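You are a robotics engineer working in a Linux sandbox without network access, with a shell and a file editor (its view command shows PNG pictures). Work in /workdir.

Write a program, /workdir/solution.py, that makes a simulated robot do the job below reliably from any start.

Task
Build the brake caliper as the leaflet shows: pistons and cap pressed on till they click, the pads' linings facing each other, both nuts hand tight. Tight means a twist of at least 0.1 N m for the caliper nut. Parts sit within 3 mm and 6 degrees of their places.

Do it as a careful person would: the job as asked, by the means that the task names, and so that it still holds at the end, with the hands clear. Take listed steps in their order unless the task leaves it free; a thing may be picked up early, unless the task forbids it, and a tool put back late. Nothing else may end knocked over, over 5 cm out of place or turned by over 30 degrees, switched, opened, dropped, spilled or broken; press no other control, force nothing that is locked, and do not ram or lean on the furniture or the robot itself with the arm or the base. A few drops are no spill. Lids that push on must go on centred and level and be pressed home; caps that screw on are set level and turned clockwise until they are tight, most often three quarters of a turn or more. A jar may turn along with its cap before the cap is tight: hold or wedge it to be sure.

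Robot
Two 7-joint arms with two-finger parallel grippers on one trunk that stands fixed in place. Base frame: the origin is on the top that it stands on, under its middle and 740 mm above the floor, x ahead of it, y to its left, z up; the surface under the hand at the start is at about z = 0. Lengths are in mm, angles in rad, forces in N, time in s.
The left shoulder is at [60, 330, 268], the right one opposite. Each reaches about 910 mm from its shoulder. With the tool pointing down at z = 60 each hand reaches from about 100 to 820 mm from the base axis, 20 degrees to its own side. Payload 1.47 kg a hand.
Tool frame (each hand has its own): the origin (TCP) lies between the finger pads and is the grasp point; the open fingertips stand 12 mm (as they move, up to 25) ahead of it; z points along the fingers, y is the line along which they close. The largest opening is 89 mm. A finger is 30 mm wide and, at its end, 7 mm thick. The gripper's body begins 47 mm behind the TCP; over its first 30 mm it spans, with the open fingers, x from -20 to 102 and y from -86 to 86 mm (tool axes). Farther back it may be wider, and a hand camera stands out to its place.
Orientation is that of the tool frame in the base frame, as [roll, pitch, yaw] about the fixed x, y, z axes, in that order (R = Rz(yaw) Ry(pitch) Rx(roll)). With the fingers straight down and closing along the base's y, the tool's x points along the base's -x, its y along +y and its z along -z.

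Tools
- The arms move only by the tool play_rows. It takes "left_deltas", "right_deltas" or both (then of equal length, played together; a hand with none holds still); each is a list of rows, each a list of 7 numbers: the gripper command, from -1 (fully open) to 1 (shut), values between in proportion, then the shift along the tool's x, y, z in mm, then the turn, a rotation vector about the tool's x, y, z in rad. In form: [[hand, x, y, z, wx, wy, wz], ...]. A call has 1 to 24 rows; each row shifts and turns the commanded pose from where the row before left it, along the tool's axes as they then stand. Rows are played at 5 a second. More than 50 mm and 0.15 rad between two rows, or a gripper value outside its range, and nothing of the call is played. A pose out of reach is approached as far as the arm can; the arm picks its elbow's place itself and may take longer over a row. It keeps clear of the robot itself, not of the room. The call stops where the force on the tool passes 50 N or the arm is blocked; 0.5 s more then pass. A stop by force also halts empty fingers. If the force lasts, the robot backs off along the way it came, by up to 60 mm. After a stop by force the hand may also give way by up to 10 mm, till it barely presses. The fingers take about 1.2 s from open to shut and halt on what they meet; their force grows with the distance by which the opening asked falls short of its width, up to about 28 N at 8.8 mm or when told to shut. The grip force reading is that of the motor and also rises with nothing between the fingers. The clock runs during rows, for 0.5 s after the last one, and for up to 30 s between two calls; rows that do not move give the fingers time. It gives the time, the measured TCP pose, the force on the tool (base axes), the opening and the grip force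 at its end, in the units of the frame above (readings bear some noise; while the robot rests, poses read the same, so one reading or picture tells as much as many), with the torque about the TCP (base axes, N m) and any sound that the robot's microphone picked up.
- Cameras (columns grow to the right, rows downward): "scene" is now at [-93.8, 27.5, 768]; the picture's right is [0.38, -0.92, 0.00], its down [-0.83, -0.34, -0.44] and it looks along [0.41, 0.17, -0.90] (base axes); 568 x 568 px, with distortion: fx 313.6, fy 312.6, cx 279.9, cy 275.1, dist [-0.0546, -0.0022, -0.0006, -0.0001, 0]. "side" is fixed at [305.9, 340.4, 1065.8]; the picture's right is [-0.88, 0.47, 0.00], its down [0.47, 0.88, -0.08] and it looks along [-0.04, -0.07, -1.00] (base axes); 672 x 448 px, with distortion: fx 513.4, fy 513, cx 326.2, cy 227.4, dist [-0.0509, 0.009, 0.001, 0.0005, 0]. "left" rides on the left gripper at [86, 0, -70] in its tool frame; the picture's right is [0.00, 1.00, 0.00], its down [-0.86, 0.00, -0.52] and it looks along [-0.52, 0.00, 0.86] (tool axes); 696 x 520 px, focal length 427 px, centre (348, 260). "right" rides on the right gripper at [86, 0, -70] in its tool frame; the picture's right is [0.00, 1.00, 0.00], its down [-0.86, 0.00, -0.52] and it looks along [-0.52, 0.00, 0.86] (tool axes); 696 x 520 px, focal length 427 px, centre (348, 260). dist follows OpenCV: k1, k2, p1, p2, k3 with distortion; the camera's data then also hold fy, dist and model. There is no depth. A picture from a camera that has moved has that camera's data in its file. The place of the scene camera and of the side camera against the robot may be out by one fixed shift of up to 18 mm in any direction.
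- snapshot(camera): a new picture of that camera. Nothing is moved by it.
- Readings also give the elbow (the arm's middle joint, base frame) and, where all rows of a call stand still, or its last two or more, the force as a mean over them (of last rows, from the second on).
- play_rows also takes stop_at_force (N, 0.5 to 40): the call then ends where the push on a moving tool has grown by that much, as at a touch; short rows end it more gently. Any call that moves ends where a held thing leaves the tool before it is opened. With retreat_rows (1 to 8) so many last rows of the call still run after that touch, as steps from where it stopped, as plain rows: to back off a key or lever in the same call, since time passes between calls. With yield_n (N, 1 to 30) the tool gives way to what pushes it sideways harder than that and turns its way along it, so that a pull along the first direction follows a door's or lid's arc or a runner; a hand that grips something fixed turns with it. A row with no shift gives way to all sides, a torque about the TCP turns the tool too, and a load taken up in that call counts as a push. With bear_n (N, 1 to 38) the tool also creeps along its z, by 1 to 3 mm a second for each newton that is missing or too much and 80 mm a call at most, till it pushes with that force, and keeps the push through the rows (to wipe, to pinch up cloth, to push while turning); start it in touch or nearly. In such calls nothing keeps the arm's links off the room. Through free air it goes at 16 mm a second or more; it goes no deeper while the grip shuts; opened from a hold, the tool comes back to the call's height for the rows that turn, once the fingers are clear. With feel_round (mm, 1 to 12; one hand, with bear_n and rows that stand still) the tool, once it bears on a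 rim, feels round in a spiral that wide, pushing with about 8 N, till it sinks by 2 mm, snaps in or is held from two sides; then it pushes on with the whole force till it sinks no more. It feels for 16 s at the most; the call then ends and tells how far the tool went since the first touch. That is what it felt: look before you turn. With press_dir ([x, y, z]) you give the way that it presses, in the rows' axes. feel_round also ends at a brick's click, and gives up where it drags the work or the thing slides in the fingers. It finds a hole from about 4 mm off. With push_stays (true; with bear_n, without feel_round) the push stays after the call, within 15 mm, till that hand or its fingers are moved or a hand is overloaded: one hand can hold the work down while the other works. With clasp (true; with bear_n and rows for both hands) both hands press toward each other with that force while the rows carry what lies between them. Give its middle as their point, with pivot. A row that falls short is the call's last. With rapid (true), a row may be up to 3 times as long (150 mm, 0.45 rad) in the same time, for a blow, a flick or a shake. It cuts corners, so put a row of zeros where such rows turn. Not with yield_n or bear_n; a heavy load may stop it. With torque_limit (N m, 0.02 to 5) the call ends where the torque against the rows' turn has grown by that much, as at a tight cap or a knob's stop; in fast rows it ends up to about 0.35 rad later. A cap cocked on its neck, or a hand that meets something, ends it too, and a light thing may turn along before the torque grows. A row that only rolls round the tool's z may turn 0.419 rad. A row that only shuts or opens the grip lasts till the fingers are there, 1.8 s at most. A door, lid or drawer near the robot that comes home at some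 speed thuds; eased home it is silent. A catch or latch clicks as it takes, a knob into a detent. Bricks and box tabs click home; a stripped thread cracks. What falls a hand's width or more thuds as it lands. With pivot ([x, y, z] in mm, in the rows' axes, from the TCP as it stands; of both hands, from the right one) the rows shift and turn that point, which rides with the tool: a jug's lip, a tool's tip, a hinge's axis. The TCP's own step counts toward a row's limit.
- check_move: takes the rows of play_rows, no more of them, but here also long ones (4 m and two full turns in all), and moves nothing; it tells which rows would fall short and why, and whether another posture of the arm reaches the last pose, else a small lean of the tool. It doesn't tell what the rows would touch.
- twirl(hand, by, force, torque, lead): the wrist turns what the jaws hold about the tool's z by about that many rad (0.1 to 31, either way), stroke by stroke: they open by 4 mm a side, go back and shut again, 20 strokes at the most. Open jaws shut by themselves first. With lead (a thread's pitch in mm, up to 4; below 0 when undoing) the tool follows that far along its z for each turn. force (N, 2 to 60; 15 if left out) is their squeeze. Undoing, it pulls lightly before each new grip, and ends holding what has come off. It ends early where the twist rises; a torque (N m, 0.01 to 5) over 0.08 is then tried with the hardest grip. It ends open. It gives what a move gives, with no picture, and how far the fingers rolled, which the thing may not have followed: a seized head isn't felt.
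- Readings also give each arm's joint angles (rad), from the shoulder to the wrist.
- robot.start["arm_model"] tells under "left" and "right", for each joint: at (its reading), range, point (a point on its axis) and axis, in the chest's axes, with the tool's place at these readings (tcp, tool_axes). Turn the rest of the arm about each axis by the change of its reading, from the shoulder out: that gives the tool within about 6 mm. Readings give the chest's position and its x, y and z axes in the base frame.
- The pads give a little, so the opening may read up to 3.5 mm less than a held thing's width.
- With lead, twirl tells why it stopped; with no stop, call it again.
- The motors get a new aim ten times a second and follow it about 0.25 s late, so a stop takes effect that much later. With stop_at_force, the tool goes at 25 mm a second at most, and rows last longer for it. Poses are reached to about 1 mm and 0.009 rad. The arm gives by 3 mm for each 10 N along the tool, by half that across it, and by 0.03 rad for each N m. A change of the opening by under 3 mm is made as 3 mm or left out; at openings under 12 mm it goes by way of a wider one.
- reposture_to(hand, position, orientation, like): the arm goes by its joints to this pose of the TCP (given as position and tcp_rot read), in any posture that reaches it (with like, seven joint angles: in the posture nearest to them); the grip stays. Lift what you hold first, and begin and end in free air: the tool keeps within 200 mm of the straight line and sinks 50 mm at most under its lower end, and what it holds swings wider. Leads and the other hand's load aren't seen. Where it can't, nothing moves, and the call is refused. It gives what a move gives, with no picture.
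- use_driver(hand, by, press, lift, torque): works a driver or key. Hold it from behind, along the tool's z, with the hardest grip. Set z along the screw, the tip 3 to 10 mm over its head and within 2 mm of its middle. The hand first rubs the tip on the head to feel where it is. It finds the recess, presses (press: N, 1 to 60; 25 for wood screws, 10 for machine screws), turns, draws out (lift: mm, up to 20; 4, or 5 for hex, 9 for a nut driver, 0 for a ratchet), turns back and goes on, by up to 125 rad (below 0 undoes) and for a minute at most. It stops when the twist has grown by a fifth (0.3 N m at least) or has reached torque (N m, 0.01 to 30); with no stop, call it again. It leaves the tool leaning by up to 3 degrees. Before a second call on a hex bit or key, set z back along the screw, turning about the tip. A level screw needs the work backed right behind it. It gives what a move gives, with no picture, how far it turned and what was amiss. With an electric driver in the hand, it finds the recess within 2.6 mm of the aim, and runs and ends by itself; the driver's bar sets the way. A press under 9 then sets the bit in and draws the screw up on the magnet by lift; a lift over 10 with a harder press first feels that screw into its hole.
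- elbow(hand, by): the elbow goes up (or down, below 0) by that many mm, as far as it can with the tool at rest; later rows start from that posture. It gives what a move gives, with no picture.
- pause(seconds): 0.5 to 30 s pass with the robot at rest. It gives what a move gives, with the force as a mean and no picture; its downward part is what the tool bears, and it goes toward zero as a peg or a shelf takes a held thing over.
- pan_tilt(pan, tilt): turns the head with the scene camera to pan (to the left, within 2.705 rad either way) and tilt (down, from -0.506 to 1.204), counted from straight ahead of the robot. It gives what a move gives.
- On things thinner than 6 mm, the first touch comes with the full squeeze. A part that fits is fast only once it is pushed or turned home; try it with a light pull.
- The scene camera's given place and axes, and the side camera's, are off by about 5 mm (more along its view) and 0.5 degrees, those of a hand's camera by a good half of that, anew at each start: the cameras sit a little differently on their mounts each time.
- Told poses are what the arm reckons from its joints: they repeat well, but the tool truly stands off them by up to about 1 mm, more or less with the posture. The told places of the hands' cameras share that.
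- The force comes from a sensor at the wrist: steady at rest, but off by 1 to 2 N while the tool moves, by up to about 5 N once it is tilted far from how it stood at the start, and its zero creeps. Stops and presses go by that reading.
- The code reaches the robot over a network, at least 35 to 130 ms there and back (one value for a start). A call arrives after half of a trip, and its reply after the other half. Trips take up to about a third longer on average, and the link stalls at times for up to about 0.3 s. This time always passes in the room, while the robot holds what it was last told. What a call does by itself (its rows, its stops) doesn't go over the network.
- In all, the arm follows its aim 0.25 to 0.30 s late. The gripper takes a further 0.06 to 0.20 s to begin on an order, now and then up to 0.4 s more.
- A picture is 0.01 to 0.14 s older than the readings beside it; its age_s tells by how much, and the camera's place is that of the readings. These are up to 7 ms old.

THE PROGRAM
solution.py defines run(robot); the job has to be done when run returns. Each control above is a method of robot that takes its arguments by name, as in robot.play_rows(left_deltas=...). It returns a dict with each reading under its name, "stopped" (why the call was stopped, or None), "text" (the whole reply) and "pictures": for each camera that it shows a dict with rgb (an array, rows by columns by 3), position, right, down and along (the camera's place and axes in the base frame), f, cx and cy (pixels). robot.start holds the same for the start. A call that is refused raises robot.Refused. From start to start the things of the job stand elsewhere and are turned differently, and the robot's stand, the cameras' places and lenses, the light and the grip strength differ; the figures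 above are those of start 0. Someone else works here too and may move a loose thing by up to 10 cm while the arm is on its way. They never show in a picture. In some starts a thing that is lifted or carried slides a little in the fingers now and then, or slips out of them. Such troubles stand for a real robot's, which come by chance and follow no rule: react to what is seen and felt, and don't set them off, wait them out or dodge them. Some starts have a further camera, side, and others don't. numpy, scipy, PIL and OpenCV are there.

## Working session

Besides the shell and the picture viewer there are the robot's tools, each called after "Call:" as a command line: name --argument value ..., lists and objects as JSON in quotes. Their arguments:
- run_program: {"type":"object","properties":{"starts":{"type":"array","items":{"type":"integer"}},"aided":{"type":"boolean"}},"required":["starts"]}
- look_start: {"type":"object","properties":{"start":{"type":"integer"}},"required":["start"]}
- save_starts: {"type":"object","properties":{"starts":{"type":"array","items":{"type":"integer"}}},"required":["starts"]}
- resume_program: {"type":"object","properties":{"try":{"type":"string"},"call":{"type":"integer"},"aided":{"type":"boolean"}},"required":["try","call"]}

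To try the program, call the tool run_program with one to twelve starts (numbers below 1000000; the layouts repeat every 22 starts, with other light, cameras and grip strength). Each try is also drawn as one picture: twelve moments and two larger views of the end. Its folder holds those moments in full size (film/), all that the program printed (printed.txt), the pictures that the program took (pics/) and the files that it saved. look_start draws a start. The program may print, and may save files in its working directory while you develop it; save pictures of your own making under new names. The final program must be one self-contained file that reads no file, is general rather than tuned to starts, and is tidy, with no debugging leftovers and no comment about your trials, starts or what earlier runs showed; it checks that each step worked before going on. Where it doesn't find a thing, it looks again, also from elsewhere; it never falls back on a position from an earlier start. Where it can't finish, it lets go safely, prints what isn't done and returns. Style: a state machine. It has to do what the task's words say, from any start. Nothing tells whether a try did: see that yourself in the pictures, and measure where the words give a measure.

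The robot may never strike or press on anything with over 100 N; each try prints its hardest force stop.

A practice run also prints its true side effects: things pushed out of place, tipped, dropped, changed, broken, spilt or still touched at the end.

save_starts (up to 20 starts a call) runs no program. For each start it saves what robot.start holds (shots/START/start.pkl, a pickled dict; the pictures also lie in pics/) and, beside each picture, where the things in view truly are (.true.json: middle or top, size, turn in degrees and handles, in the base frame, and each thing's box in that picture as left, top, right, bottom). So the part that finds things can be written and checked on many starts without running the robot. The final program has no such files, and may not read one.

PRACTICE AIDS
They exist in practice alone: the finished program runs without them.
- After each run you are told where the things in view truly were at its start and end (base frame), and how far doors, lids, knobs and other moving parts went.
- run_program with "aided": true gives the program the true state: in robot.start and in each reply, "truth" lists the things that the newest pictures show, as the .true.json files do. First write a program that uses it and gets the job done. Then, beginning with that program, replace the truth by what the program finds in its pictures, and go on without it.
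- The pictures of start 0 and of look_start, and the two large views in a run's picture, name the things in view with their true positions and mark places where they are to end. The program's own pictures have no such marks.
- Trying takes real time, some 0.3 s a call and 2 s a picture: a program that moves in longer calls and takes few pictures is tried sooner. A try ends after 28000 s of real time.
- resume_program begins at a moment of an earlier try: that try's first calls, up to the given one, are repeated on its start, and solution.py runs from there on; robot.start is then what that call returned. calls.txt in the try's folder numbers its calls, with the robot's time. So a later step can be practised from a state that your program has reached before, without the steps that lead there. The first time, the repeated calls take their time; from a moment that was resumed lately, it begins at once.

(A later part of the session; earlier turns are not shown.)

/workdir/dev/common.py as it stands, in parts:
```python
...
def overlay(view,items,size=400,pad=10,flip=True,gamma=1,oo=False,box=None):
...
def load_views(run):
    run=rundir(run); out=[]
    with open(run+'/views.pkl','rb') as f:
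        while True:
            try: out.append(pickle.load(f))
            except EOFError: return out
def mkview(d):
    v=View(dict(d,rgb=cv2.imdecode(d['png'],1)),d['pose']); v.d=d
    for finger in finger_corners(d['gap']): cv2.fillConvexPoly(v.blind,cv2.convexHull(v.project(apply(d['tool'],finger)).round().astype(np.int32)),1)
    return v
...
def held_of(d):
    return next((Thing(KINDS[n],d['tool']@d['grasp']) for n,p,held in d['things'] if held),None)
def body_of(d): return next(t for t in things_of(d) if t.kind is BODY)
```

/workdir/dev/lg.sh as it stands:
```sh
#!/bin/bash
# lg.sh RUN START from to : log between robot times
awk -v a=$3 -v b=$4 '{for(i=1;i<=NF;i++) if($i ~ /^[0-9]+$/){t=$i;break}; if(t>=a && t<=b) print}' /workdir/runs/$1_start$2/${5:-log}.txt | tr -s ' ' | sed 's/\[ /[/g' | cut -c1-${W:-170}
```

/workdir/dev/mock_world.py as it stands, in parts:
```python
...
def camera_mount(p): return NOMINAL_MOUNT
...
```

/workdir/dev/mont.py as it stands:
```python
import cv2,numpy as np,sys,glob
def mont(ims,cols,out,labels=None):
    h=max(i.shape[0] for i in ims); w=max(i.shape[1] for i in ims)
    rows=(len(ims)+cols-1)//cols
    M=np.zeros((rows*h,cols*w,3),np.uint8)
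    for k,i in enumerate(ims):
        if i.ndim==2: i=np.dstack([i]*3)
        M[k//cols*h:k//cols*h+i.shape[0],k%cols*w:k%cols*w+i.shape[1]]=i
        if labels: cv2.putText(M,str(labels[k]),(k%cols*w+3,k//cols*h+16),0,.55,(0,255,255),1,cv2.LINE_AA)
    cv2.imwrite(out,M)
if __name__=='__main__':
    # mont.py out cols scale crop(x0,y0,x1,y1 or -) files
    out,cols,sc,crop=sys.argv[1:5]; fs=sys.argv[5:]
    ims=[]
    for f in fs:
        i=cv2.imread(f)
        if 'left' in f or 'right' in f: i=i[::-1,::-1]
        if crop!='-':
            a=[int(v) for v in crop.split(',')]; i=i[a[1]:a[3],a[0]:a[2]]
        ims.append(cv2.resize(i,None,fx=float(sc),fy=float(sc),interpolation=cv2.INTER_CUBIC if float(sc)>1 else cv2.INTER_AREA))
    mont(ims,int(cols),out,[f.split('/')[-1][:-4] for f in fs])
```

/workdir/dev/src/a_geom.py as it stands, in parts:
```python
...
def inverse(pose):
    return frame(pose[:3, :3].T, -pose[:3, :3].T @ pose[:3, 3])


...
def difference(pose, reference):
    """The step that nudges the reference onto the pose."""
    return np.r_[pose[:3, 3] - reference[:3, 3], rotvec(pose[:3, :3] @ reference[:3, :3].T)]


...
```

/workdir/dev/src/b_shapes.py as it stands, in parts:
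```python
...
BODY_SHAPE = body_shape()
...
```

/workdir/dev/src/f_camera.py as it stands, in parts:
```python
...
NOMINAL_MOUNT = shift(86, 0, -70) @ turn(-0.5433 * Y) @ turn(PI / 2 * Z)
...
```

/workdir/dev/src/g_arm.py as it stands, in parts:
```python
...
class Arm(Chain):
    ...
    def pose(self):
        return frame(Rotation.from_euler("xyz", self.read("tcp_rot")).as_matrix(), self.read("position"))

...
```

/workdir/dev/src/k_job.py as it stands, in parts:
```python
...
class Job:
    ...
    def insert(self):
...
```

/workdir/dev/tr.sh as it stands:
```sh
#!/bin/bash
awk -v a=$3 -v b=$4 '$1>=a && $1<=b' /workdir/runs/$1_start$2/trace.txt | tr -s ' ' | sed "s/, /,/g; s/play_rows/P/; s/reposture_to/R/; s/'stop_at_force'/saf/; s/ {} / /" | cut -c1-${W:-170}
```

```bash
cd /workdir; cat dev/src/b_shapes.py | head -150
```

```text
# --------------------------------------------------------------------------- what the things look like

SIDES = (1, -1)
BOARD_TOP, DECK, TOWER_TOP, STUD_TOP = 9.0, 56.0, 84.0, 120.0
BORES = [(18.5 * side, -6.0) for side in SIDES]
PIN_HOLES = [(26.0 * side, 20.5) for side in SIDES]
STUDS = [(57.0 * side, 0.0) for side in SIDES]
EARS = [(26.0 * side, 18.5) for side in SIDES]
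CASTING = hull(rectangle(-40, 40, -28, 28), *[circle(16, stud) for stud in STUDS])


def body_shape():
    deck = hull(rectangle(-40, 40, -28, 28), rectangle(-42.5, 42.5, -26.7, 26.7))
    layers = [Layer(rectangle(-85, 85, -55, 55), 0, 13, edges="t"), Layer(CASTING, 27.5, DECK - 5, edges="b"),
              Layer(deck, DECK - 5, DECK, [circle(3.7, hole) for hole in PIN_HOLES], "t")]
    for side, stud in zip(SIDES, STUDS):
        tower = hull(circle(16, stud), [(42.5 * side, 26.7), (42.5 * side, -26.7)])
        layers += [Layer(tower, DECK - 5, TOWER_TOP, edges="t"),
                   Layer(circle(3.8, stud), TOWER_TOP, STUD_TOP - 1, edges="s"),
                   Layer(circle(3.0, stud), STUD_TOP - 1, STUD_TOP, edges="t")]
    return Shape(layers, 2.0, [Layer(circle(17, bore), DECK, DECK, edges="t") for bore in BORES])


def half_layers(z):
    return [Layer(CASTING, z, z + 22, [circle(4.5, stud) for stud in STUDS], "tb"),
            *[Layer(circle(13.3, (19.2 * side, 0)), z + 22, z + 24.5, edges="t") for side in SIDES],
            Layer(circle(5, corners=6), z + 22, z + 27, edges="t"), Layer(circle(2.5), z + 27, z + 36, edges="ts")]


def pad_shape(plate, lining):
    return Shape([Layer(rectangle(-38, 38, -25.9, 11.1, 4.2), *plate, edges="tb"),
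                  *[Layer(rectangle(*sorted((1.05 * side, 35.4 * side)), -23.9, 8.7, 1.2), *lining, edges="tb") for side in SIDES],
                  *[Layer(hull(circle(7.85, ear), circle(7.85, (ear[0], 8))), *plate, [circle(4.3, ear)], "tb") for ear in EARS]], 1.5)


BODY_SHAPE = body_shape()
HALF_SHAPE = Shape(half_layers(0))
CLOSED_BODY_SHAPE = Shape(BODY_SHAPE.layers + half_layers(TOWER_TOP))
LOWER_PAD_SHAPE, UPPER_PAD_SHAPE = pad_shape((0, 4), (4, 8.7)), pad_shape((5, 9), (0, 5))
PISTON_SHAPE = Shape([Layer(circle(16), 0, 4, edges="bs"), Layer(circle(16), 4, 21.4, [circle(12.4)], "s"),
                      Layer(circle(15.6), 21.4, 22, [circle(12.4)], "t")], 1.5)
PIN_SHAPE = Shape([Layer(circle(1.95), 0, 1.5, edges="b"), Layer(circle(3.4), 1.5, 43.5),
                   Layer(circle(1.95), 43.5, 45, edges="t")], 1.2)
NUT_SHAPE = Shape([Layer(circle(8.5), 0, 1.2, [circle(4.3)], "tb"),
                   Layer(circle(7.5, corners=6), 1.2, 12, [circle(4.3)], "ts")], 1.0)
CAP_SHAPE = Shape([Layer(circle(6.1), 0, 11.5), Layer(circle(5), 11.5, 13, edges="t")], 1.0)

SOCKETS = [(45, -50), (85, -50)]
PAD_BOARD_SHAPE = Shape([Layer(rectangle(-115, 115, -90, 90), 0, BOARD_TOP, edges="t"),
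                         *[Layer(rectangle(x - 3, x + 3, 18, 62), 8, 16.5, edges="") for x in (-70, -40, 40, 70)],
                         *[Layer(circle(20.5, (x, -50)), 8, 12, [circle(17, (x, -50))], "") for x in (-75, -12)],
                         *[Layer(circle(9, at), 8, 23, [circle(4, at)], "t") for at in SOCKETS]], 4.0)
PARTS_BOARD_SHAPE = Shape([Layer(rectangle(-95, 95, -90, 90), 0, BOARD_TOP, edges="t"),
                           *[Layer(rectangle(x - 4, x + 4, 15, 65), 8, 18, edges="t") for x in (-30, 30)],
                           *[Layer(circle(3.3, (x, -50)), 8, 16, edges="") for x in (-55, 0, 55)]], 4.0)
LEAFLET_SHAPE = Shape([Layer(hull([(-96, 0), (96, 0), (0, 265)]), -210, 210)], 10.0)


def resting(shape, pose):
    """The pose shifted till the shape stands on the plane z = 0 with its centre over the origin."""
    return shift(*-apply(pose, shape.centre)[:2], -apply(pose, shape.corners)[:, 2].min()) @ pose


def rests(shape, tilt=0, headings=(0,), spins=(0,)):
    """Ways to lie on the table with the given tilt of the shape's z; the angles are in degrees."""
    return [resting(shape, turn(Z * a) @ turn(Y * b) @ turn(Z * c))
            for a, b, c in np.radians(list(itertools.product(headings, [tilt], spins)))]


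def tinted(lowest_hue, highest_hue, saturation):
    """A test for colours between red (hue 0) and yellow (hue 1)."""
    def test(colours, _):
        red, green, blue = np.moveaxis(colours, -1, 0)
        hue = (green - blue) / np.maximum(red - blue, 1)
        return (hue > lowest_hue) & (hue < highest_hue) & (red - blue > saturation * red + 3)
    return test


def black(colours, surroundings):
    return colours.max(-1) < 0.7 * np.percentile(surroundings.max(-1), 70)


def grey(colours, _):
    return ~ORANGE(colours, None)


def standing_out(colours, surroundings):
    unlike = norm(np.log(colours + 15)[:, None] - np.log(surroundings + 15))
    return (np.percentile(unlike, 20, axis=1) > 0.15) & ~ORANGE(colours, None)


def brass(colours, surroundings):
    return standing_out(colours, surroundings) & tinted(0.4, 1.0, 0.3)(colours, None)


def any_colour(colours, _):
    return np.ones(len(colours), bool)


@dataclass(eq=False)
class Kind:
    """A sort of thing; `upright` and `fallen` are the ways it may lie, `wobble` how far it may tilt from them."""

    name: str
    shape: Shape
    colour: callable
    wobble: float
    upright: list
    fallen: list = field(default_factory=list)


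RED, ORANGE, COPPER = tinted(-0.4, 0.2, 0.2), tinted(0.12, 0.5, 0.6), tinted(0.1, 0.7, 0.42)
FINELY, COARSELY = range(0, 180, 5), range(0, 360, 20)
LEAFLET = Kind("leaflet", LEAFLET_SHAPE, any_colour, 0.001, rests(LEAFLET_SHAPE, 90, range(50, 131, 3), [90]))
PAD_BOARD = Kind("pad board", PAD_BOARD_SHAPE, any_colour, 0.001, rests(PAD_BOARD_SHAPE, 0, FINELY))
PARTS_BOARD = Kind("parts board", PARTS_BOARD_SHAPE, any_colour, 0.001, rests(PARTS_BOARD_SHAPE, 0, FINELY))
BODY = Kind("caliper body", BODY_SHAPE, any_colour, 0.001, rests(BODY_SHAPE, 0, FINELY))
CLOSED_BODY = replace(BODY, shape=CLOSED_BODY_SHAPE)
HALF = Kind("outer half", HALF_SHAPE, RED, 0.2, rests(HALF_SHAPE, 0, FINELY))
LOWER_PAD = Kind("pad with its lining up", LOWER_PAD_SHAPE, grey, 0.1, rests(LOWER_PAD_SHAPE, 0, range(0, 360, 6)))
UPPER_PAD = Kind("pad with its lining down", UPPER_PAD_SHAPE, COPPER, 0.1, rests(UPPER_PAD_SHAPE, 0, range(0, 360, 6)))
PISTON = Kind("piston", PISTON_SHAPE, any_colour, 0.05, rests(PISTON_SHAPE), rests(PISTON_SHAPE, 90, range(0, 360, 10)))
PIN = Kind("pin", PIN_SHAPE, brass, 0.05, rests(PIN_SHAPE), rests(PIN_SHAPE, 90, FINELY))
NUT = Kind("nut", NUT_SHAPE, standing_out, 0.15, rests(NUT_SHAPE, 0, range(0, 60, 15)),
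           rests(NUT_SHAPE, 37, COARSELY, (0, 30)) + rests(NUT_SHAPE, 98, COARSELY, (0, 30)))
CAP = Kind("cap", CAP_SHAPE, black, 0.05, rests(CAP_SHAPE), rests(CAP_SHAPE, 90, COARSELY))
FLAT_PARTS = (LOWER_PAD, UPPER_PAD, HALF)


@dataclass(eq=False)
class Thing:
    kind: Kind
    pose: np.ndarray
    score: float = 0.0

    @property
    def shape(self):
        return self.kind.shape

    @property
    def centre(self):
        return apply(self.pose, self.shape.centre)

    def distance(self, points):
        return self.shape.distance(apply(inverse(self.pose), points))

    def hides(self, points, eye):
        return self.shape.hides(*(apply(inverse(self.pose), p) for p in (points, eye)))
```

```bash
cd /workdir; for s in 232 276 284 292 298 303 304 305 307 309 312 316; do echo "--- $s"; grep -E "== (pick|insert) piston|grasp|release|!!" runs/030_start$s/log.txt | tr -s ' ' | awk '/== pick pin/{exit} {print}' | awk '/== pick piston/{on=1} on{print} /== insert piston/{on=0}' | grep -vE "grasp.*[0-9] $" | cut -c1-110 | head -24; done
```

```text
--- 232
v8 144 == pick piston cpu2 right [-0. -0. 34.85] lean 0.24 gap 31.2 28.0 q6 0.85 
157 release [ -0.14 -0.47 10.71 0.23 -0.05 -89.98] F [ 0.1 0. -0.4]
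160 == insert piston cpu1 q6 0.9
v16 219 == pick piston cpu3 right [-0. 0. 34.85] lean 0.15 gap 31.9 27.7 q6 0.76 
222 !! insert Setback('the piston slipped out of the fingers')
v25 339 == pick piston cpu3 right [-0. 0. 34.85] lean 0.09 gap 31.9 28.0 q6 0.65 
351 release [ 0.09 0.33 13. 0.01 0.57 -179.96] F [ 0.4 1.4 -1.2]
354 == insert piston cpu1 q6 0.91
--- 276
v8 146 == pick piston cpu3 right [-0. 0. 34.85] lean 0.19 gap 31.2 28.0 q6 0.85 
182 release [ -0.07 -0.54 11. -0.1 0.18 -120.25] F [-0.1 0.1 -0.4]
185 == insert piston cpu2 q6 0.92
v16 239 == pick piston cpu2 right [-0. 0. 34.85] lean 0.06 gap 31.6 28.4 q6 0.76 
252 release [ -0.15 0.23 11.44 -0.05 -0.41 -45.04] F [-0.1 0.1 -0.5]
255 == insert piston cpu3 q6 0.85
--- 284
v8 151 == pick piston cpu21 left [20.5 0. 35.31] lean 30.08 gap 31.2 28.2 q6 1.6 
166 release [-0.08 -0.43 11.63 -0.22 -0.16 14.98] F [-0.7 1.2 0.6]
169 == insert piston cpu1 q6 1.39
v24 344 == pick piston cpu7 right [ 9.72 0. 34.61] lean 9.8 gap 31.7 27.9 q6 0.84 
360 release [ -0.11 -0.07 10.54 0.09 -0.01 -14.84] F [ 0.7 0.4 -1.3]
363 == insert piston cpu2 q6 1.0
--- 292
v8 120 == pick piston cpu3 left [-0. 0. 34.85] lean 0.09 gap 31.9 28.0 q6 1.67 
152 release [ -0.66 -0.02 10.6 -0.14 -0.41 105.13] F [ 0.8 -0.3 -0.5]
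155 == insert piston cpu2 q6 1.04
v24 326 == pick piston cpu24 left [ 7.7 0. 37.56] lean 9.86 gap 31.9 27.7 q6 1.42 
339 release [ -0.13 -0.06 11.19 -0.18 0.03 -29.78] F [ 0. 0. -1.1]
342 == insert piston cpu1 q6 1.12
--- 298
v8 146 == pick piston cpu3 right [-0. 0. 34.85] lean 0.09 gap 31.5 28.0 q6 0.77 
160 release [ 0.08 -0.23 11.16 -0.02 -0.18 105.11] F [ 0.4 -0.3 -0.6]
163 == insert piston cpu2 q6 0.91
v16 222 == pick piston cpu2 right [-0. 0. 34.85] lean 0.15 gap 31.3 27.7 q6 0.85 
235 release [-0.14 0.29 10.77 0.01 -0.05 75.19] F [ 0.1 0.2 -0.9]
238 == insert piston cpu2 q6 0.85
--- 303
v8 143 == pick piston cpu2 right [ 0. 0. 34.85] lean 0.03 gap 32.0 28.6 q6 0.99 
157 release [ -0.07 0.22 11.31 0.3 -0.09 -149.83] F [ 0.2 0. -0.8]
160 == insert piston cpu2 q6 0.81
v16 222 == pick piston cpu3 right [-0. -0. 34.85] lean 0.12 gap 32.0 27.5 q6 0.85 
235 release [ -0.01 0.04 11.01 -0.3 -0.07 -45.08] F [ 0.4 0.6 -0.7]
238 == insert piston cpu1 q6 0.84
--- 304
v8 158 == pick piston cpu30 left [17.5 0. 36.71] lean 20.11 gap 31.7 27.6 q6 1.87 
168 grasp [-3. 0.02 5.02 -0.01 -0.59 0.08] 0.77 SLID
259 release [ 4.35 -1.84 12.73 -0.09 0.2 -30.28] F [0.2 0.2 0.3]
262 == insert piston cpu2 q6 1.36
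v16 311 == pick piston cpu2 left [-0.18 -0.22 36.64] lean 6.97 gap 32.3 28.5 q6 1.3 
315 grasp [ 0.01 0.02 1.03 -0.09 7.65 0.01] 0.77 SLID
349 release [ 3.34 -0.71 12.64 -0.01 0.36 -30.39] F [ 1.2 -0.5 0. ]
352 == insert piston cpu2 q6 1.19
v30 509 == pick piston cpu3 right [-0. 0. 34.85] lean 0.15 gap 31.7 27.8 q6 0.91 
518 grasp [-0.03 0.07 -3.34 0.6 -9.45 0.31] 0.77 SLID
697 !! insert Setback('the piston does not go into its seat')
v37 707 !! recover Setback('the right arm falls short')
v38 712 !! recover Setback('the right arm falls short')
v39 732 !! recover Setback('the right arm falls short')
v40 738 !! recover Setback('the right arm falls short')
738 !! recover Refused('it found no way there; nothing moved')
743 grasp [-2.99 -0.01 1.79 -0.2 -2.53 -0.09] 0.89 SLID
v41 744 !! recover Setback('the right arm falls short')
760 grasp [ 0. 0.02 2.05 -0.1 0.77 0.01] 0.87 SLID
v42 761 !! recover Setback('the right arm falls short')
--- 305
v8 146 == pick piston cpu7 right [-9.72 0. 34.61] lean 10.03 gap 31.7 28.0 q6 1.09 
182 release [-0.63 -1.1 11.39 0.33 -0.27 75.08] F [ 0. 0.3 -0.9]
185 == insert piston cpu3 q6 1.01
v16 248 == pick piston cpu3 right [-0. 0. 34.85] lean 0.15 gap 31.1 27.9 q6 1.2 
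262 release [ 0.87 0.62 11.58 0.49 -0.04 14.95] F [-0.2 -0.1 -0.8]
265 == insert piston cpu3 q6 1.58
--- 307
v8 144 == pick piston cpu24 left [ 7.7 0. 37.56] lean 9.91 gap 30.8 28.1 q6 1.74 
160 release [ 0.02 -0.45 10.49 -0.02 -0.14 135.16] F [ 0.4 0.3 -0.5]
163 == insert piston cpu2 q6 1.36
v16 252 == pick piston cpu7 left [-9.72 0. 34.61] lean 10.03 gap 31.5 27.3 q6 0.95 
268 release [ 0.6 -0.06 12.93 0.24 0.01 -29.77] F [0.6 0.4 0.5]
271 == insert piston cpu2 q6 1.2
--- 309
v8 121 == pick piston cpu4 left [-0. -0. 34.85] lean 0.24 gap 31.6 28.2 q6 1.17 
137 grasp [-0. 0.04 0.1 0.16 6. -0.01] 0.53 SLID
202 release [ 2.78 -0.81 12.87 -0.05 -0.36 -59.82] F [-0.2 0. 0.1]
205 == insert piston cpu3 q6 -0.89
v30 522 == pick piston cpu3 right [-0.28 0. 34.85] lean 4.82 gap 30.8 28.0 q6 1.13 
525 grasp [ 0.01 0.04 -1.53 0.21 2.83 -0.1 ] 0.8 SLID
772 grasp [ 2.99 -0.11 -2.64 -0.46 1.88 0.24] 0.84 SLID
887 !! insert Setback('the piston does not go into its seat')
891 grasp [ 0.04 -0.01 3.58 0.1 -0.15 -0.09] 0.82 SLID
v37 898 release [-0.17 0.95 3.86 0.25 -0. -0.11] F [-0.1 -0.2 1. ]
v46 1033 !! pick Setback('the piston slipped out of the fingers')
v55 1164 !! pick Setback('the piston slipped out of the fingers')
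v60 v61 1256 !! refit_body Setback('the body is not where it was')
v70 1380 == pick piston cpu22 left [ 7.7 0. 37.56] lean 10.08 gap 31.3 27.7 q6 1.41 
1384 grasp [-0.02 0.01 6.7 0.21 9.03 -0. ] 0.59 SLID
1387 grasp [ 0.01 0.03 1.26 0.23 1.42 -0.03] 0.56 SLID
1503 grasp [ 0.01 0.05 -2.68 0.29 6.33 -0.12] 0.47 SLID
1505 !! insert Setback('the left arm falls short')
1513 grasp [-0. 0.05 -1.1 0.28 0.75 -0.19] 0.44 SLID
v74 1515 !! recover Setback('the left arm falls short')
v75 1521 !! recover Setback('the left arm falls short')
--- 312
v17 279 == pick piston cpu5 right [ 0. 0. 34.85] lean 0.17 gap 31.6 27.8 q6 0.77 
298 release [-0.38 0.1 11.23 -0. 0.11 30.11] F [ 0. 0. -1.]
302 == insert piston cpu3 q6 0.88
v25 398 == pick piston cpu3 right [-0. -0. 34.85] lean 0.27 gap 31.2 28.2 q6 0.87 
404 grasp [-0.01 -0.03 1.99 0. -0.04 0.09] 0.87 SLID
410 release [ -0.1 0.52 10.99 -0.6 0.06 -179.82] F [ 0. 0.3 -0.8]
413 == insert piston cpu1 q6 0.99
--- 316
v8 166 == pick piston cpu21 right [20.5 0. 35.31] lean 29.79 gap 31.3 28.6 q6 1.05 
171 grasp [-2.99 0.02 3.99 0.12 -1. -0.34] 0.75 SLID
286 grasp [ 0.02 0.05 -0.36 -0.08 4.08 0.12] 0.58 SLID
407 grasp [-0. -0.04 1.28 -0.22 -0.32 0.55] 0.31 SLID
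522 !! insert Setback('the piston does not go into its seat')
528 grasp [ 0.01 0.12 -1.86 0.23 0.92 -0.62] 0.77 SLID
v15 534 release [-0.01 0.54 0.95 0.06 -0.04 0.08] F [ 0.4 -0.9 -1.2]
v24 677 == pick piston cpu22 right [20.5 0. 35.31] lean 25.82 gap 31.5 28.1 q6 0.86 
682 grasp [ 0.01 -0.07 -0.82 0.09 3.21 -0.19] 0.73 SLID
802 grasp [ 0.02 -0.03 -1.01 0. -0.06 0.01] 0.54 SLID
805 grasp [ 0.01 -0.01 1.1 0.05 0.33 -0.12] 0.43 SLID
919 grasp [-0. 0.01 -0.96 -0.14 1.17 0.39] 0.56 SLID
1035 !! insert Setback('the piston does not go into its seat')
1041 grasp [-2.99 0.02 7.01 -0.02 9.57 0.08] 0.86 SLID
v31 1048 release [-0.74 -0.4 -0.74 0.14 -0.12 0.1 ] F [ 1. -1.5 -1. ]
v40 1184 == pick piston cpu3 right [-0. 0. 34.85] lean 0.15 gap 30.9 28.1 q6 0.91 
1197 release [ 0.11 -0.42 10.96 -0.21 0.08 75.07] F [ 0.8 -0.6 -0.4]
1199 == insert piston cpu2 q6 0.81
v48 1306 == pick piston cpu21 right [16.47 0. 33.89] lean 20.0 gap 31.3 28.0 q6 1.31 
1320 release [ -0.05 0.09 12.09 0.1 -0.19 149.96] F [ 1.2 -0.9 0.3]
1323 == insert piston cpu2 q6 0.95
```

```bash
cd /workdir; W=130 dev/lg.sh 030 309 100 330 | head -40; W=130 dev/tr.sh 030 309 130 150; echo; W=130 dev/lg.sh 030 316 160 290;  W=130 dev/tr.sh 030 316 170 190;
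```

```text
v6 v7 104 pinned piston [-0.83 -2.62 -1.39] tilt 3.71 0.79
104 == inspect piston cpu2 [178.07 520.52 17.61] tilt 0.0 score 0.79
v8 121 == pick piston cpu4 left [-0. -0. 34.85] lean 0.24 gap 31.6 28.2 q6 1.17 
137 grasp [-0. 0.04 0.1 0.16 6. -0.01] 0.53 SLID
v9 137 body [3.56 -0.6 2.86 -0.28 0.11 0.03] z 3.26 0.74 
140 grasp [-0.01 -0.01 0.02 -0.14 -0.19 0.12] 0.53 
v10 140 body [0.21 0.17 -0.02 -0.01 0.01 0.08] z 3.24 0.66 
202 release [2.78 -0.81 12.87 -0.05 -0.36 -59.82] F [-0.2 0. 0.1]
205 == insert piston cpu3 q6 -0.89
v11 230 !! refit_body Setback('the body is not where it was')
230 !! press Setback('the body is not where it was')
236 == recover piston cpu0
v12 v13 v14 v15 275 == survey piston cpu100 eaflet[506, 344, 132]0.56 cloth[499, -64, 55]0.00 r body[210, 227, 60]0.78 piston[192,
v16 v17 315 body [4.32 -0.68 2.86 0.01 -0.32 -0.04] z 2.88 0.49 0.42
131.7 R left [322.7,150.9,258.4] F [1.8,-0.4,-1.7] M [-0.03,0.07,-0.12] gap 31.3 27.5 
132.8 R left [231.0,108.3,229.7] F [0.7,-0.2,-1.4] M [-0.02,0.04,-0.07] gap 31.3 27.8 
134.0 R left [212.3,148.6,171.2] F [-0.3,0.1,-1.0] M [0.0,-0.02,0.01] gap 31.3 28.0 
135.2 R left [221.5,200.3,141.8] F [-0.2,0.1,-1.4] M [-0.02,-0.03,0.01] gap 31.3 28.3 
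136.2 R left [193.3,225.0,141.7] F [-0.1,-0.3,-1.2] M [0.04,-0.01,0.0] gap 31.3 28.4 
137.2 pause right {'seconds': 0.5} [358.4,-315.0,359.9] F [-0.3,-0.3,-0.2] M [0.05,-0.03,0.01] gap 88.8 0.1 
139.2 P left [200.8,224.3,107.2] F [-0.3,-0.5,-0.8] M [0.08,-0.04,-0.01] gap 31.3 28.0 
140.3 pause right {'seconds': 0.5} [358.4,-315.0,359.9] F [-0.3,0.0,0.0] M [0.01,-0.04,0.01] gap 88.8 0.0 
141.9 P left [200.8,224.2,99.3] F [-0.4,-0.1,-0.6] M [0.01,-0.07,-0.01] gap 31.3 27.8 
144.5 P left {saf: 4} [201.1,224.4,90.8] F [-0.6,-0.1,-0.1] M [0.01,-0.08,-0.01] gap 31.3 28.1 stopped in row 10 (left hand): TOUC
145.3 P left [200.9,224.4,92.5] F [-0.3,0.0,-0.9] M [0.0,-0.05,-0.01] gap 31.3 28.1 
146.1 P left [200.9,224.3,92.4] F [-0.5,0.0,-0.8] M [0.0,-0.07,0.0] gap 31.3 27.5 
147.7 P left {saf: 4} [200.9,224.2,90.2] F [-0.4,-0.1,-1.0] M [0.03,-0.05,0.0] gap 31.3 27.7 stopped in row 5 (left hand): TOUCH 
148.5 P left [200.7,224.0,93.0] F [-0.4,-0.1,-1.1] M [0.03,-0.05,-0.01] gap 31.3 28.1 
149.3 P left [201.9,224.1,92.8] F [-0.2,-0.1,-1.0] M [0.02,-0.03,0.0] gap 31.3 27.9 

v8 166 == pick piston cpu21 right [20.5 0. 35.31] lean 29.79 gap 31.3 28.6 q6 1.05 
171 grasp [-2.99 0.02 3.99 0.12 -1. -0.34] 0.75 SLID
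v9 171 body [-0.31 -0.52 -0.45 -0.05 -0.03 -0.18] z -0.44 0.62 
174 grasp [0. -0.04 0.09 -0.23 -1.1 0.53] 0.48 
v10 174 body [-0.14 0.07 0.23 0.05 -0. -0.03] z -0.21 0.64 
286 grasp [0.02 0.05 -0.36 -0.08 4.08 0.12] 0.58 SLID
v11 286 body [0.18 -0.01 -0.03 -0.03 -0.03 0.02] z -0.25 0.6 
288 grasp [-0. -0.03 0.07 -0.18 0.26 0.41] 0.39 
v12 288 body [-0.01 0.15 0.12 0.05 -0.02 -0.05] z -0.13 0.62 
170.6 pause right {'seconds': 0.5} [277.4,21.4,146.3] F [0.5,-0.8,-2.1] M [0.06,0.17,-0.04] gap 31.3 27.9 
172.4 P right [281.0,22.0,110.0] F [0.6,-1.1,-1.8] M [0.1,0.17,-0.07] gap 31.3 27.5 
173.5 pause right {'seconds': 0.5} [280.9,22.0,110.4] F [0.6,-1.1,-2.2] M [0.1,0.19,-0.07] gap 31.3 28.0 
175.0 P right [280.3,21.8,102.9] F [0.4,-0.9,-2.0] M [0.08,0.16,-0.05] gap 31.3 27.8 
177.1 P right {saf: 4} [279.7,21.4,97.1] F [0.3,-1.5,-0.8] M [0.1,0.18,-0.07] gap 31.3 28.3 stopped in row 8 (right hand): TOUCH 
177.9 P right [279.5,21.4,98.8] F [0.5,-1.0,-2.1] M [0.1,0.16,-0.06] gap 31.3 28.2 
178.6 P right [279.5,21.5,98.8] F [0.4,-1.1,-2.0] M [0.1,0.16,-0.07] gap 31.3 27.9 
180.0 P right {saf: 4} [279.7,21.6,97.1] F [0.5,-1.3,-1.0] M [0.16,0.16,-0.08] gap 31.3 27.8 stopped in row 4 (right hand): TOUCH 
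180.8 P right [279.6,21.5,98.8] F [0.7,-1.0,-1.9] M [0.11,0.18,-0.06] gap 31.3 28.0 
181.5 P right [280.5,21.6,98.6] F [0.8,-1.1,-2.0] M [0.13,0.2,-0.07] gap 31.3 27.9 
183.1 P right {saf: 4} [281.6,21.9,97.3] F [0.1,-1.5,-0.7] M [0.12,0.16,-0.05] gap 31.3 28.2 stopped in row 5 (right hand): TOUCH 
183.9 P right [281.6,21.8,99.1] F [0.7,-1.3,-2.1] M [0.13,0.19,-0.09] gap 31.3 28.1 
184.7 P right [280.5,21.6,99.0] F [0.6,-0.8,-1.6] M [0.08,0.15,-0.06] gap 31.3 28.0 
186.2 P right {saf: 4} [280.2,22.4,97.3] F [0.3,-1.4,-0.8] M [0.11,0.16,-0.07] gap 31.3 27.8 stopped in row 5 (right hand): TOUCH 
187.0 P right [280.1,22.2,99.0] F [0.5,-0.9,-1.8] M [0.09,0.17,-0.06] gap 31.3 27.4 
187.8 P right [279.1,22.1,98.8] F [0.5,-1.0,-1.8] M [0.09,0.15,-0.06] gap 31.3 27.8 
189.2 P right {saf: 4} [279.2,22.0,97.0] F [0.4,-1.2,-0.9] M [0.08,0.17,-0.04] gap 31.3 28.2 stopped in row 5 (right hand): TOUCH 
190.0 P right [279.2,22.0,98.8] F [0.9,-1.1,-1.9] M [0.11,0.21,-0.08] gap 31.3 28.2 
```

```bash
cd /workdir; cat dev/common.py
```

```text
import glob,os,sys,pickle
D=os.path.dirname(os.path.abspath(__file__)); sys.path.insert(0,D)
for _f in sorted(glob.glob(D+'/src/*.py')): exec(compile(open(_f).read(),_f,'exec'))
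from mont import mont
np.set_printoptions(precision=2,suppress=True,linewidth=200)
def camT(c): return frame(Rotation.from_matrix(np.array([c['right'],c['down'],c['along']]).T).as_matrix(),c['position'])
def tcpT(o,h): return frame(Rotation.from_euler('xyz',o[h+'_tcp_rot']).as_matrix(),o[h+'_position'])
_a=np.arcsin(.517)
M0=frame(np.array([[0,1,0],[-np.cos(_a),0,-np.sin(_a)],[-np.sin(_a),0,np.cos(_a)]]).T,[86,0,-70])
def overlay(view,items,size=400,pad=10,flip=True,gamma=1,oo=False,box=None):
    px=[drawn_edges(view,s,p,outline_only=oo)[1] for s,p in items]; al=np.vstack(px)
    lo,hi=(al.min(0)-pad,al.max(0)+pad) if box is None else (np.array(box[:2]),np.array(box[2:])); k=size/(hi-lo).max()
    A=np.float32([[k,0,-lo[0]*k],[0,k,-lo[1]*k]])
    im=cv2.warpAffine(np.ascontiguousarray(view.rgb[:,:,::-1]),A,tuple(np.ceil((hi-lo)*k).astype(int)),flags=cv2.INTER_CUBIC)
    if gamma!=1: im=(255*(im/255.)**gamma).astype(np.uint8)
    for i,p in enumerate(px):
        for q in (p-lo)*k: cv2.circle(im,tuple(np.round(q*16).astype(int)),10,[(0,255,0),(255,255,0),(255,0,255)][i%3],-1,cv2.LINE_AA,4)
    return np.ascontiguousarray(im[::-1,::-1]) if flip else im
import re as _re
def _parts():
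    s=open(D+'/src/g_arm.py').read(); s=s[s.index('    def spare('):]; s=s[:s.index('\n\n')]
    s=s.replace('return np.min([','return np.array([').replace('], axis=0)',']).T').replace('def spare','def parts')
    exec('if 1:\n'+s,globals()); Arm.parts=parts
_parts()
class FakeRobot:
    def __init__(s,n): s.start=pickle.load(open(f'/workdir/shots/{n}/start.pkl','rb'))
def load_views(run):
    run=rundir(run); out=[]
    with open(run+'/views.pkl','rb') as f:
        while True:
            try: out.append(pickle.load(f))
            except EOFError: return out
def mkview(d):
    v=View(dict(d,rgb=cv2.imdecode(d['png'],1)),d['pose']); v.d=d
    for finger in finger_corners(d['gap']): cv2.fillConvexPoly(v.blind,cv2.convexHull(v.project(apply(d['tool'],finger)).round().astype(np.int32)),1)
    return v
def show(run,ids,cols=3,scale=.6,crop=None,gamma=1,out='/workdir/v/a.png'):
    V=load_views(run); ims=[]
    for i in ids:
        im=cv2.imdecode(V[i]['png'],1)[::-1,::-1,::-1]
        if crop: im=im[crop[1]:crop[3],crop[0]:crop[2]]
        im=(255*(im/255.)**gamma).astype(np.uint8)
        ims.append(cv2.resize(im,None,fx=scale,fy=scale,interpolation=cv2.INTER_AREA if scale<1 else cv2.INTER_CUBIC))
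    mont(ims,cols,out,list(ids))

def rundir(run):
    if isinstance(run,str): return run
    if isinstance(run,tuple): return f'/workdir/runs/{run[0]:03d}_start{run[1]}'
    return glob.glob(f'/workdir/runs/{int(run):03d}_*')[0]
KINDS={k.name:k for k in (BODY,HALF,LOWER_PAD,UPPER_PAD,PISTON,PIN,NUT,CAP,PAD_BOARD,PARTS_BOARD,LEAFLET)}
def things_of(d):
    return [Thing(KINDS[n],d['tool']@d['grasp'] if held else p) for n,p,held in d['things'] if n in KINDS]
def held_of(d):
    return next((Thing(KINDS[n],d['tool']@d['grasp']) for n,p,held in d['things'] if held),None)
def body_of(d): return next(t for t in things_of(d) if t.kind is BODY)
```

```bash
cd /workdir/dev; cat > /tmp/t1.py <<'E'
import sys; sys.path.insert(0,'/workdir/dev')
from common import *
V=load_views((30,309))
ims=[]
for i in (4,5,9,10,11,16):
    d=V[i]; v=mkview(d); b=body_of(V[8]); items=[(BODY_SHAPE,b.pose)]
    h=held_of(d)
    if h: items.append((h.shape,h.pose))
    print(i,d['arm'],d['t'],b.pose[:3,3], d['tool'][:3,3])
    ims.append(overlay(v,items,size=640,box=(0,0,696,520)))
mont(ims,3,'/workdir/v/a.png')
E
python3 /tmp/t1.py; cat ../runs/030_start309/printed.txt | cut -c1-200 | head -40
```

```text
4 left 90.1 [211.77 219.41   0.4 ] [237.1 222.7 178.6]
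5 left 93.3 [211.77 219.41   0.4 ] [214.6 200.2 178.3]
9 left 137.2 [211.77 219.41   0.4 ] [193.2 225.1 141.4]
10 left 140.3 [211.77 219.41   0.4 ] [200.4 224.4 107.3]
11 right 230.3 [211.77 219.41   0.4 ] [197.7 223.6 138. ]
16 left 310.4 [211.77 219.41   0.4 ] [207.4 254.7 178.4]
Setback: the body is not where it was
Setback: the body is not where it was
Setback: the piston sits wrongly
Setback: the piston does not go into its seat
Setback: the piston slipped out of the fingers
Setback: the piston slipped out of the fingers
Setback: the body is not where it was
Setback: the left arm falls short
Setback: the left arm falls short
Setback: the left arm falls short
Setback: the left arm falls short
Not done: piston, piston, pin, pin, pad with its lining up, pad with its lining down, outer half, nut, nut, cap
```

View /workdir/v/a.png

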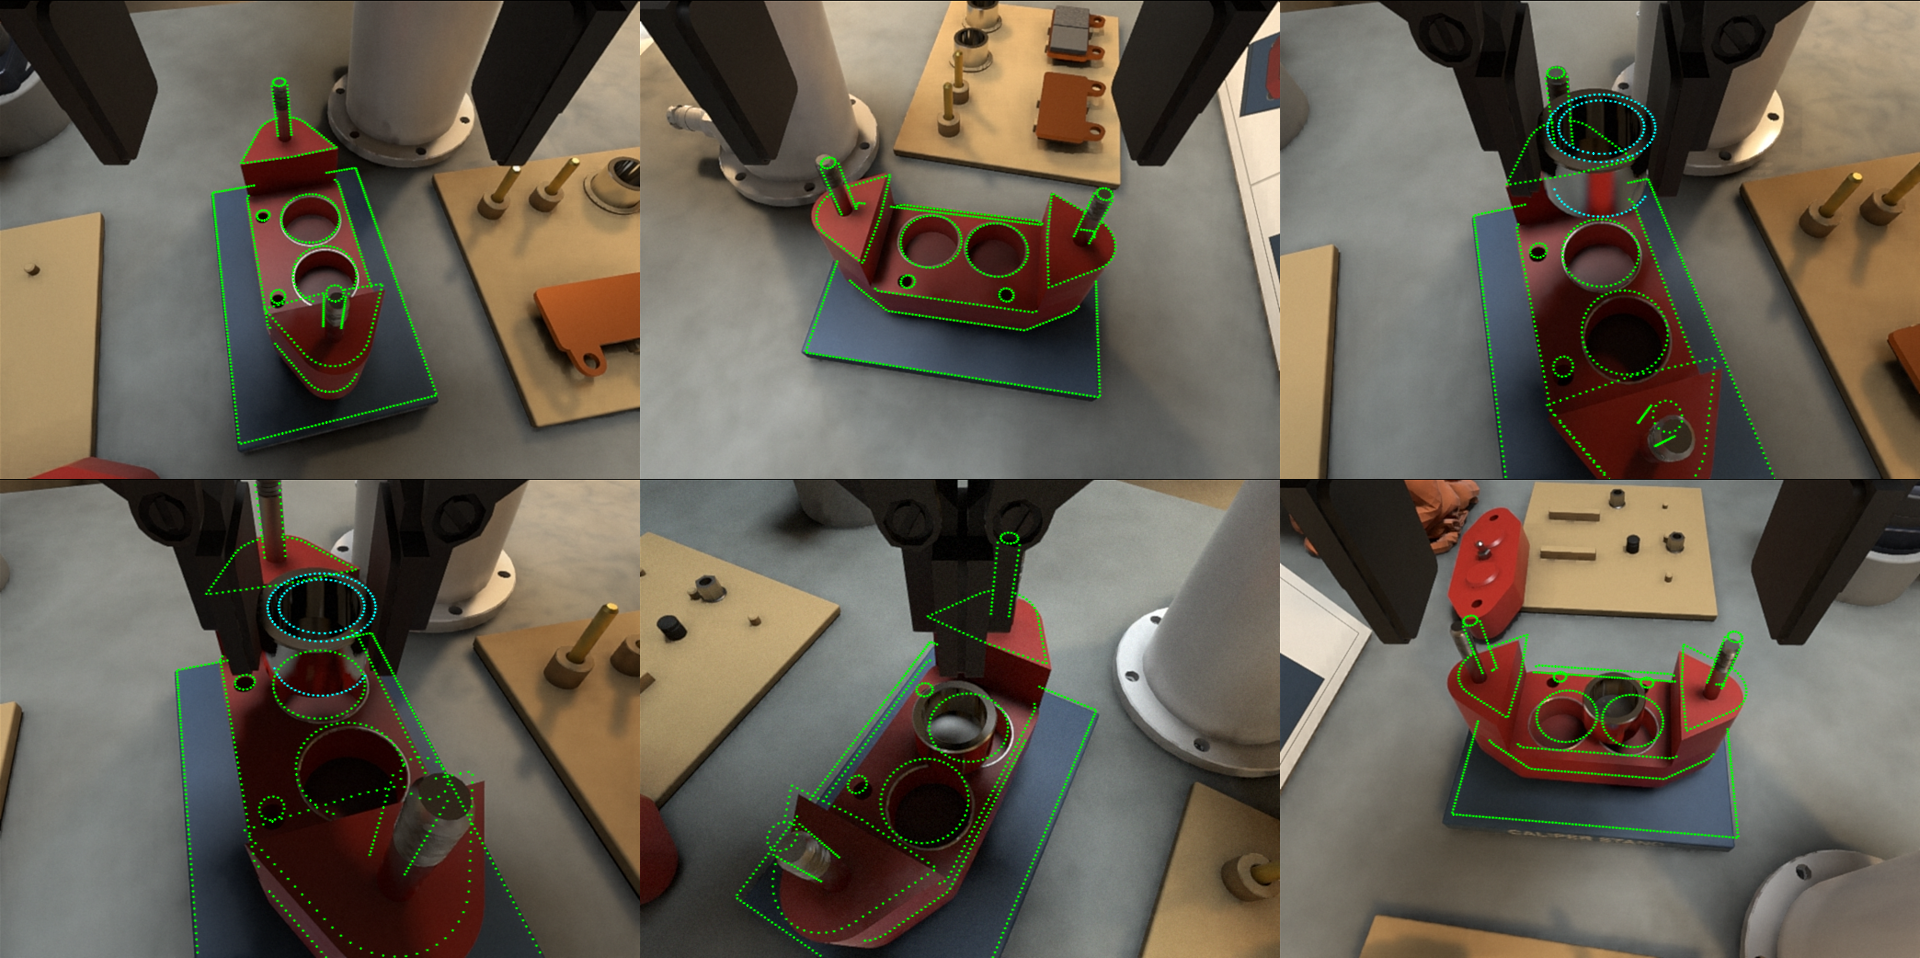

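```bash
cd /workdir/dev; ls ../runs/030_start309/pics | head -8; cat > /tmp/t1.py <<'E'
import sys; sys.path.insert(0,'/workdir/dev')
from common import *
V=load_views((30,309))
ims=[]
def DP(a, b): return difference(a, b) * [1, 1, 1, 57.3, 57.3, 57.3]
for arm in ('left','right'):
    d=next(d for d in V if d['arm']==arm); used=inverse(d['tool'])@d['pose']
    print(arm,'used',DP(used,NOMINAL_MOUNT))
    k=0
    for i,d in enumerate(V):
        if d['arm']==arm and d['gap']>88 and k<9:
            k+=1
            m=camera_mount(dict(d,rgb=cv2.imdecode(d['png'],1)))
            print(i,DP(m,NOMINAL_MOUNT))
E
python3 /tmp/t1.py; cat src/c_vision.py
```

```text
000_left.json
000_left.png
000_right.json
000_right.png
000_scene.json
000_scene.png
000_side.json
000_side.png
left used [-1.47  0.51  3.3  -0.14  0.23  0.13]
2 [-1.7   0.92  3.34  0.12 -0.02 -0.05]
3 [-1.83 -3.78  3.16  0.27  0.07 -0.08]
4 [-4.54 -1.68  6.56  0.21  0.01 -0.01]
5 [-4.58 -1.59  6.51  0.25  0.03 -0.  ]
6 [-1.53  0.53  3.18 -0.13  0.27  0.13]
7 [-1.54  0.36  3.15 -0.16  0.29  0.07]
14 [-1.74 -3.98  3.45  0.02  0.03 -0.01]
15 [-1.38  0.59  3.25 -0.1   0.2   0.16]
16 [-1.4   0.44  2.87 -0.35  0.21  0.2 ]
right used [-4.38  0.59  5.12  0.25  0.01 -0.15]
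0 [-4.32  0.88  5.01  0.36  0.02 -0.07]
1 [-4.38  0.73  5.06  0.29  0.03 -0.1 ]
12 [-4.29  0.7   5.13  0.28 -0.03 -0.12]
13 [-4.45  0.63  5.    0.24  0.08 -0.13]
19 [-4.41  0.78  4.98  0.31  0.08 -0.1 ]
20 [-4.42  0.69  4.98  0.27  0.08 -0.11]
38 [-3.9   0.72  4.73  0.28 -0.1  -0.11]
39 [-3.97  0.68  4.67  0.25 -0.05 -0.12]
47 [-4.1   0.84  4.56  0.35  0.03 -0.11]


# --------------------------------------------------------------------------- pictures

class View:
    """A picture with its camera; `blind` marks the pixels that are left out."""

    def __init__(self, picture, pose):
        self.picture, self.rgb, self.pose = picture, picture["rgb"], pose
        self.focal = np.array([picture["f"], picture.get("fy", picture["f"])])
        self.middle = np.array([picture["cx"], picture["cy"]]) - 0.5
        self.warp = picture.get("dist", (0, 0))[:2]
        self.size = np.array(self.rgb.shape[1::-1])
        self.blind = np.zeros(self.rgb.shape[:2], np.uint8)
        self.smooth = cv2.GaussianBlur(self.rgb.astype(np.float32), (0, 0), 0.7)
        self._directions = None

    @property
    def eye(self):
        return self.pose[:3, 3]

    def project(self, points):
        local = (points - self.eye) @ self.pose[:3, :3]
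        flat = local[..., :2] / np.maximum(local[..., 2:], 1.0)
        square = np.minimum((flat ** 2).sum(-1, keepdims=True), 3.0)
        return flat * (1 + self.warp[0] * square + self.warp[1] * square ** 2) * self.focal + self.middle

    def on_plane(self, pixels, z):
        seen = flat = (np.asarray(pixels, float) - self.middle) / self.focal
        for _ in range(5):
            square = (flat ** 2).sum(-1, keepdims=True)
            flat = seen / (1 + self.warp[0] * square + self.warp[1] * square ** 2)
        rays = flat @ self.pose[:3, :2].T + self.pose[:3, 2]
        return self.eye + rays * (z - self.eye[2]) / np.minimum(rays[..., 2:], -0.05)

    def shows(self, pixels, border=3):
        inside = ((pixels > border) & (pixels < self.size - 1 - border)).all(-1)
        index = np.clip(pixels, 0, self.size - 1).astype(int)
        return inside & (self.blind[index[..., 1], index[..., 0]] == 0)

    def blank(self, points):
        """Leaves out the part of the picture that the points span."""
        pixels = np.clip(self.project(points), -3000, 3000).round().astype(np.int32)
        cv2.fillConvexPoly(self.blind, cv2.convexHull(pixels), 1)

    def scale_at(self, point):
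        """Pixels to the millimetre."""
        return self.focal[0] / max((point - self.eye) @ self.pose[:3, 2], 1.0)

    def from_above(self, low, high, scale):
        """The table between two corners as this camera would see it if it were turned to look straight down."""
        x, y = np.meshgrid(np.arange(low[0], high[0], 1 / scale), np.arange(high[1], low[1], -1 / scale))
        pixels = self.project(np.dstack([x, y, 0 * x]))
        blur = max(0.35 * self.scale_at([x.mean(), y.mean(), 0]) / scale, 0.1)
        picture = {"rgb": sample(cv2.GaussianBlur(self.rgb, (0, 0), blur), pixels), "f": scale * self.eye[2],
                   "cx": (self.eye[0] - low[0]) * scale + 0.5, "cy": (high[1] - self.eye[1]) * scale + 0.5}
        view = View(picture, shift(*self.eye) @ turn(PI * X))
        view.blind[~self.shows(pixels)] = 1
        return view

    @property
    def directions(self):
        """For each pixel the doubled angle of its edge's normal as a complex number, 0 where it is flat."""
        if self._directions is None:
            tone = np.log(self.smooth + 25)
            gx, gy = (cv2.Sobel(tone, cv2.CV_32F, dx, 1 - dx, scale=1 / 8) for dx in (1, 0))
            power = (gx * gx + gy * gy).sum(2)
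            floor = max(8 * np.median(power), 3e-4)
            self._directions = ((gx * gx - gy * gy).sum(2) + 2j * (gx * gy).sum(2)) / (power + floor)
            self._directions[self.blind > 0] = 0
        return self._directions


def sample(image, pixels):
    grid = np.asarray(pixels, np.float32).reshape(len(pixels), -1, 2)
    values = cv2.remap(image, grid, None, cv2.INTER_LINEAR, borderMode=cv2.BORDER_REPLICATE)
    return values.reshape(*np.shape(pixels)[:-1], -1)


def drawn_edges(view, shape, pose, others=(), outline_only=False):
    """The edge samples of a shape that a view should show: indices, pixels and normals in the picture."""
    index = shape.visible(apply(inverse(pose), view.eye), outline_only)
    for other in others:
        index = index[~other.hides(apply(pose, shape.points[index]), view.eye)]
    pixels = view.project(apply(pose, shape.points[index]))
    along = view.project(apply(pose, shape.points[index] + shape.tangents[index])) - pixels
    kept = norm(along) > 0.12 * view.scale_at(apply(pose, shape.centre))
    return index[kept], pixels[kept], unit(along[kept]) @ [[0, 1], [-1, 0]]


def measured_edges(view, shape, pose, reach, others=(), outline_only=False):
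    """Follows each drawn edge sample up to `reach` pixels to the edge in the picture.

    Gives the samples' points, the pixels found, the normals and how clear each edge is (0 to 1).
    """
    index, pixels, normals = drawn_edges(view, shape, pose, others, outline_only)
    kept = view.shows(pixels)
    index, pixels, normals = index[kept], pixels[kept], normals[kept]
    if len(index) == 0:
        return np.zeros((0, 3)), pixels, normals, np.zeros(0)
    offsets = np.arange(-np.ceil(reach) - 2, np.ceil(reach) + 2.1, 0.5)
    line = pixels[:, None] + normals[:, None] * offsets[:, None]
    sideways = (normals @ [[0, 1], [-1, 0]])[:, None]
    profile = np.mean([sample(view.smooth, line + sideways * k) for k in (-1, 0, 1)], axis=0)
    profile /= profile.mean(1, keepdims=True) + 25
    step = norm(profile[:, 4:-2] - profile[:, 2:-4])
    ridge = (profile[:, 3:-3] - np.maximum(profile[:, :-6], profile[:, 6:]))[..., 1:].sum(2)
    strength = np.where(shape.is_line[index, None], ridge, step)
    before, here, after = strength[:, :-2], strength[:, 1:-1], strength[:, 2:]
    offsets = offsets[4:-4]
    clarity = np.maximum(here, 0) / (np.maximum(here, 0) + 0.06) * ((here >= before) & (here > after))
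    best = np.arange(len(index)), (clarity * np.exp(-0.7 * (offsets / reach) ** 2)).argmax(1)
    fine = 0.25 * (after[best] - before[best]) / np.maximum(2 * here[best] - before[best] - after[best], 1e-6)
    found = pixels + normals * (offsets[best[1]] + np.clip(fine, -0.25, 0.25))[:, None]
    return shape.points[index], found, normals, clarity[best]


def fit(views, shape, pose, slack, reaches=(6, 4, 2.5, 1.5), others=(), outline_only=False):
    """Moves a pose till the shape's edges lie on those in the views.

    `slack` tells how far each of the six coordinates may be out.
    """
    start, stiffness = pose, 1 / np.square(slack)
    for reach in reaches:
        edges = [measured_edges(view, shape, pose, reach, others, outline_only) for view in views]
        for _ in range(4):
            matrix, pull = np.diag(stiffness), -stiffness * difference(pose, start)
            for view, (points, found, normals, clarity) in zip(views, edges):
                world = apply(pose, points)
                pixels = view.project(world)
                miss = ((found - pixels) * normals).sum(1)
                slope = np.stack([((view.project(world + 0.1 * axis) - pixels) * normals).sum(1) * 10
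                                  for axis in (X, Y, Z)], 1)
                jacobian = np.c_[slope, np.cross(world - pose[:3, 3], slope)]
                weight = clarity ** 2 / (1 + (miss / (0.4 * reach)) ** 2) ** 2
                matrix += (jacobian.T * weight) @ jacobian
                pull += (jacobian.T * weight) @ miss
            pose = nudged(pose, np.linalg.solve(matrix, pull))
    return pose


def balanced(normals):
    """Weights under which no single direction of edges outvotes the others."""
    sectors = (np.angle((normals @ [1, 1j]) ** 2) % (2 * PI) * 3 / PI).astype(int)
    weights = 1 / (np.bincount(sectors)[sectors] + 0.08 * len(normals))
    return weights / weights.sum()


def likeness(view, shape, pose, others=(), outline_only=False):
    """How well the picture's edges run along the shape's (1 at best), and what share of them is in view."""
    index, pixels, normals = drawn_edges(view, shape, pose, others, outline_only)
    kept = view.shows(pixels)
    if kept.sum() < 8:
        return 0.0, 0.0
    pixels, normals = pixels[kept], normals[kept]
    near = np.round(pixels[:, None] + normals[:, None] * np.array([[-0.8], [0], [0.8]])).astype(int)
    expected = (normals @ [1, -1j]) ** 2
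    agreement = (view.directions[near[..., 1], near[..., 0]] * expected[:, None]).real.max(1)
    return float(agreement @ balanced(normals)), kept.mean()


def slide(view, shape, pose, radius, others=(), outline_only=False):
    """Slides the shape's drawn edges up to `radius` pixels over the picture: the best score and its shift."""
    _, pixels, normals = drawn_edges(view, shape, pose, others, outline_only)
    if len(pixels) < 8:
        return 0.0, np.zeros(2)
    radius = int(radius)
    pixels = np.round(np.clip(pixels, -view.size, 2 * view.size)).astype(int)
    low, high = pixels.min(0), pixels.max(0) + 1
    pattern = np.zeros((high - low)[::-1], np.complex64)
    np.add.at(pattern, (pixels[:, 1] - low[1], pixels[:, 0] - low[0]), (normals @ [1, 1j]) ** 2 * balanced(normals))
    planes = [a.view(np.float32).reshape(*a.shape, 2) for a in (view.directions, pattern)]
    cut = np.float32([[1, 0, radius - low[0]], [0, 1, radius - low[1]]])
    window = cv2.warpAffine(planes[0], cut, tuple(high - low + 2 * radius), flags=cv2.INTER_NEAREST)
    _, score, _, where = cv2.minMaxLoc(cv2.matchTemplate(window, planes[1], cv2.TM_CCORR))
    return score, np.array(where, float) - radius


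def search(view, shape, poses, radius, others=()):
    """Slides each pose up to `radius` mm level with the table: (score, pose) pairs, the best first."""
    results = []
    for pose in poses:
        centre = apply(pose, shape.points.mean(0))
        score, offset = slide(view, shape, pose, radius * view.scale_at(centre), others)
        results.append((score, shift(*(view.on_plane(view.project(centre) + offset, centre[2]) - centre)) @ pose))
    return sorted(results, key=lambda result: -result[0])
```

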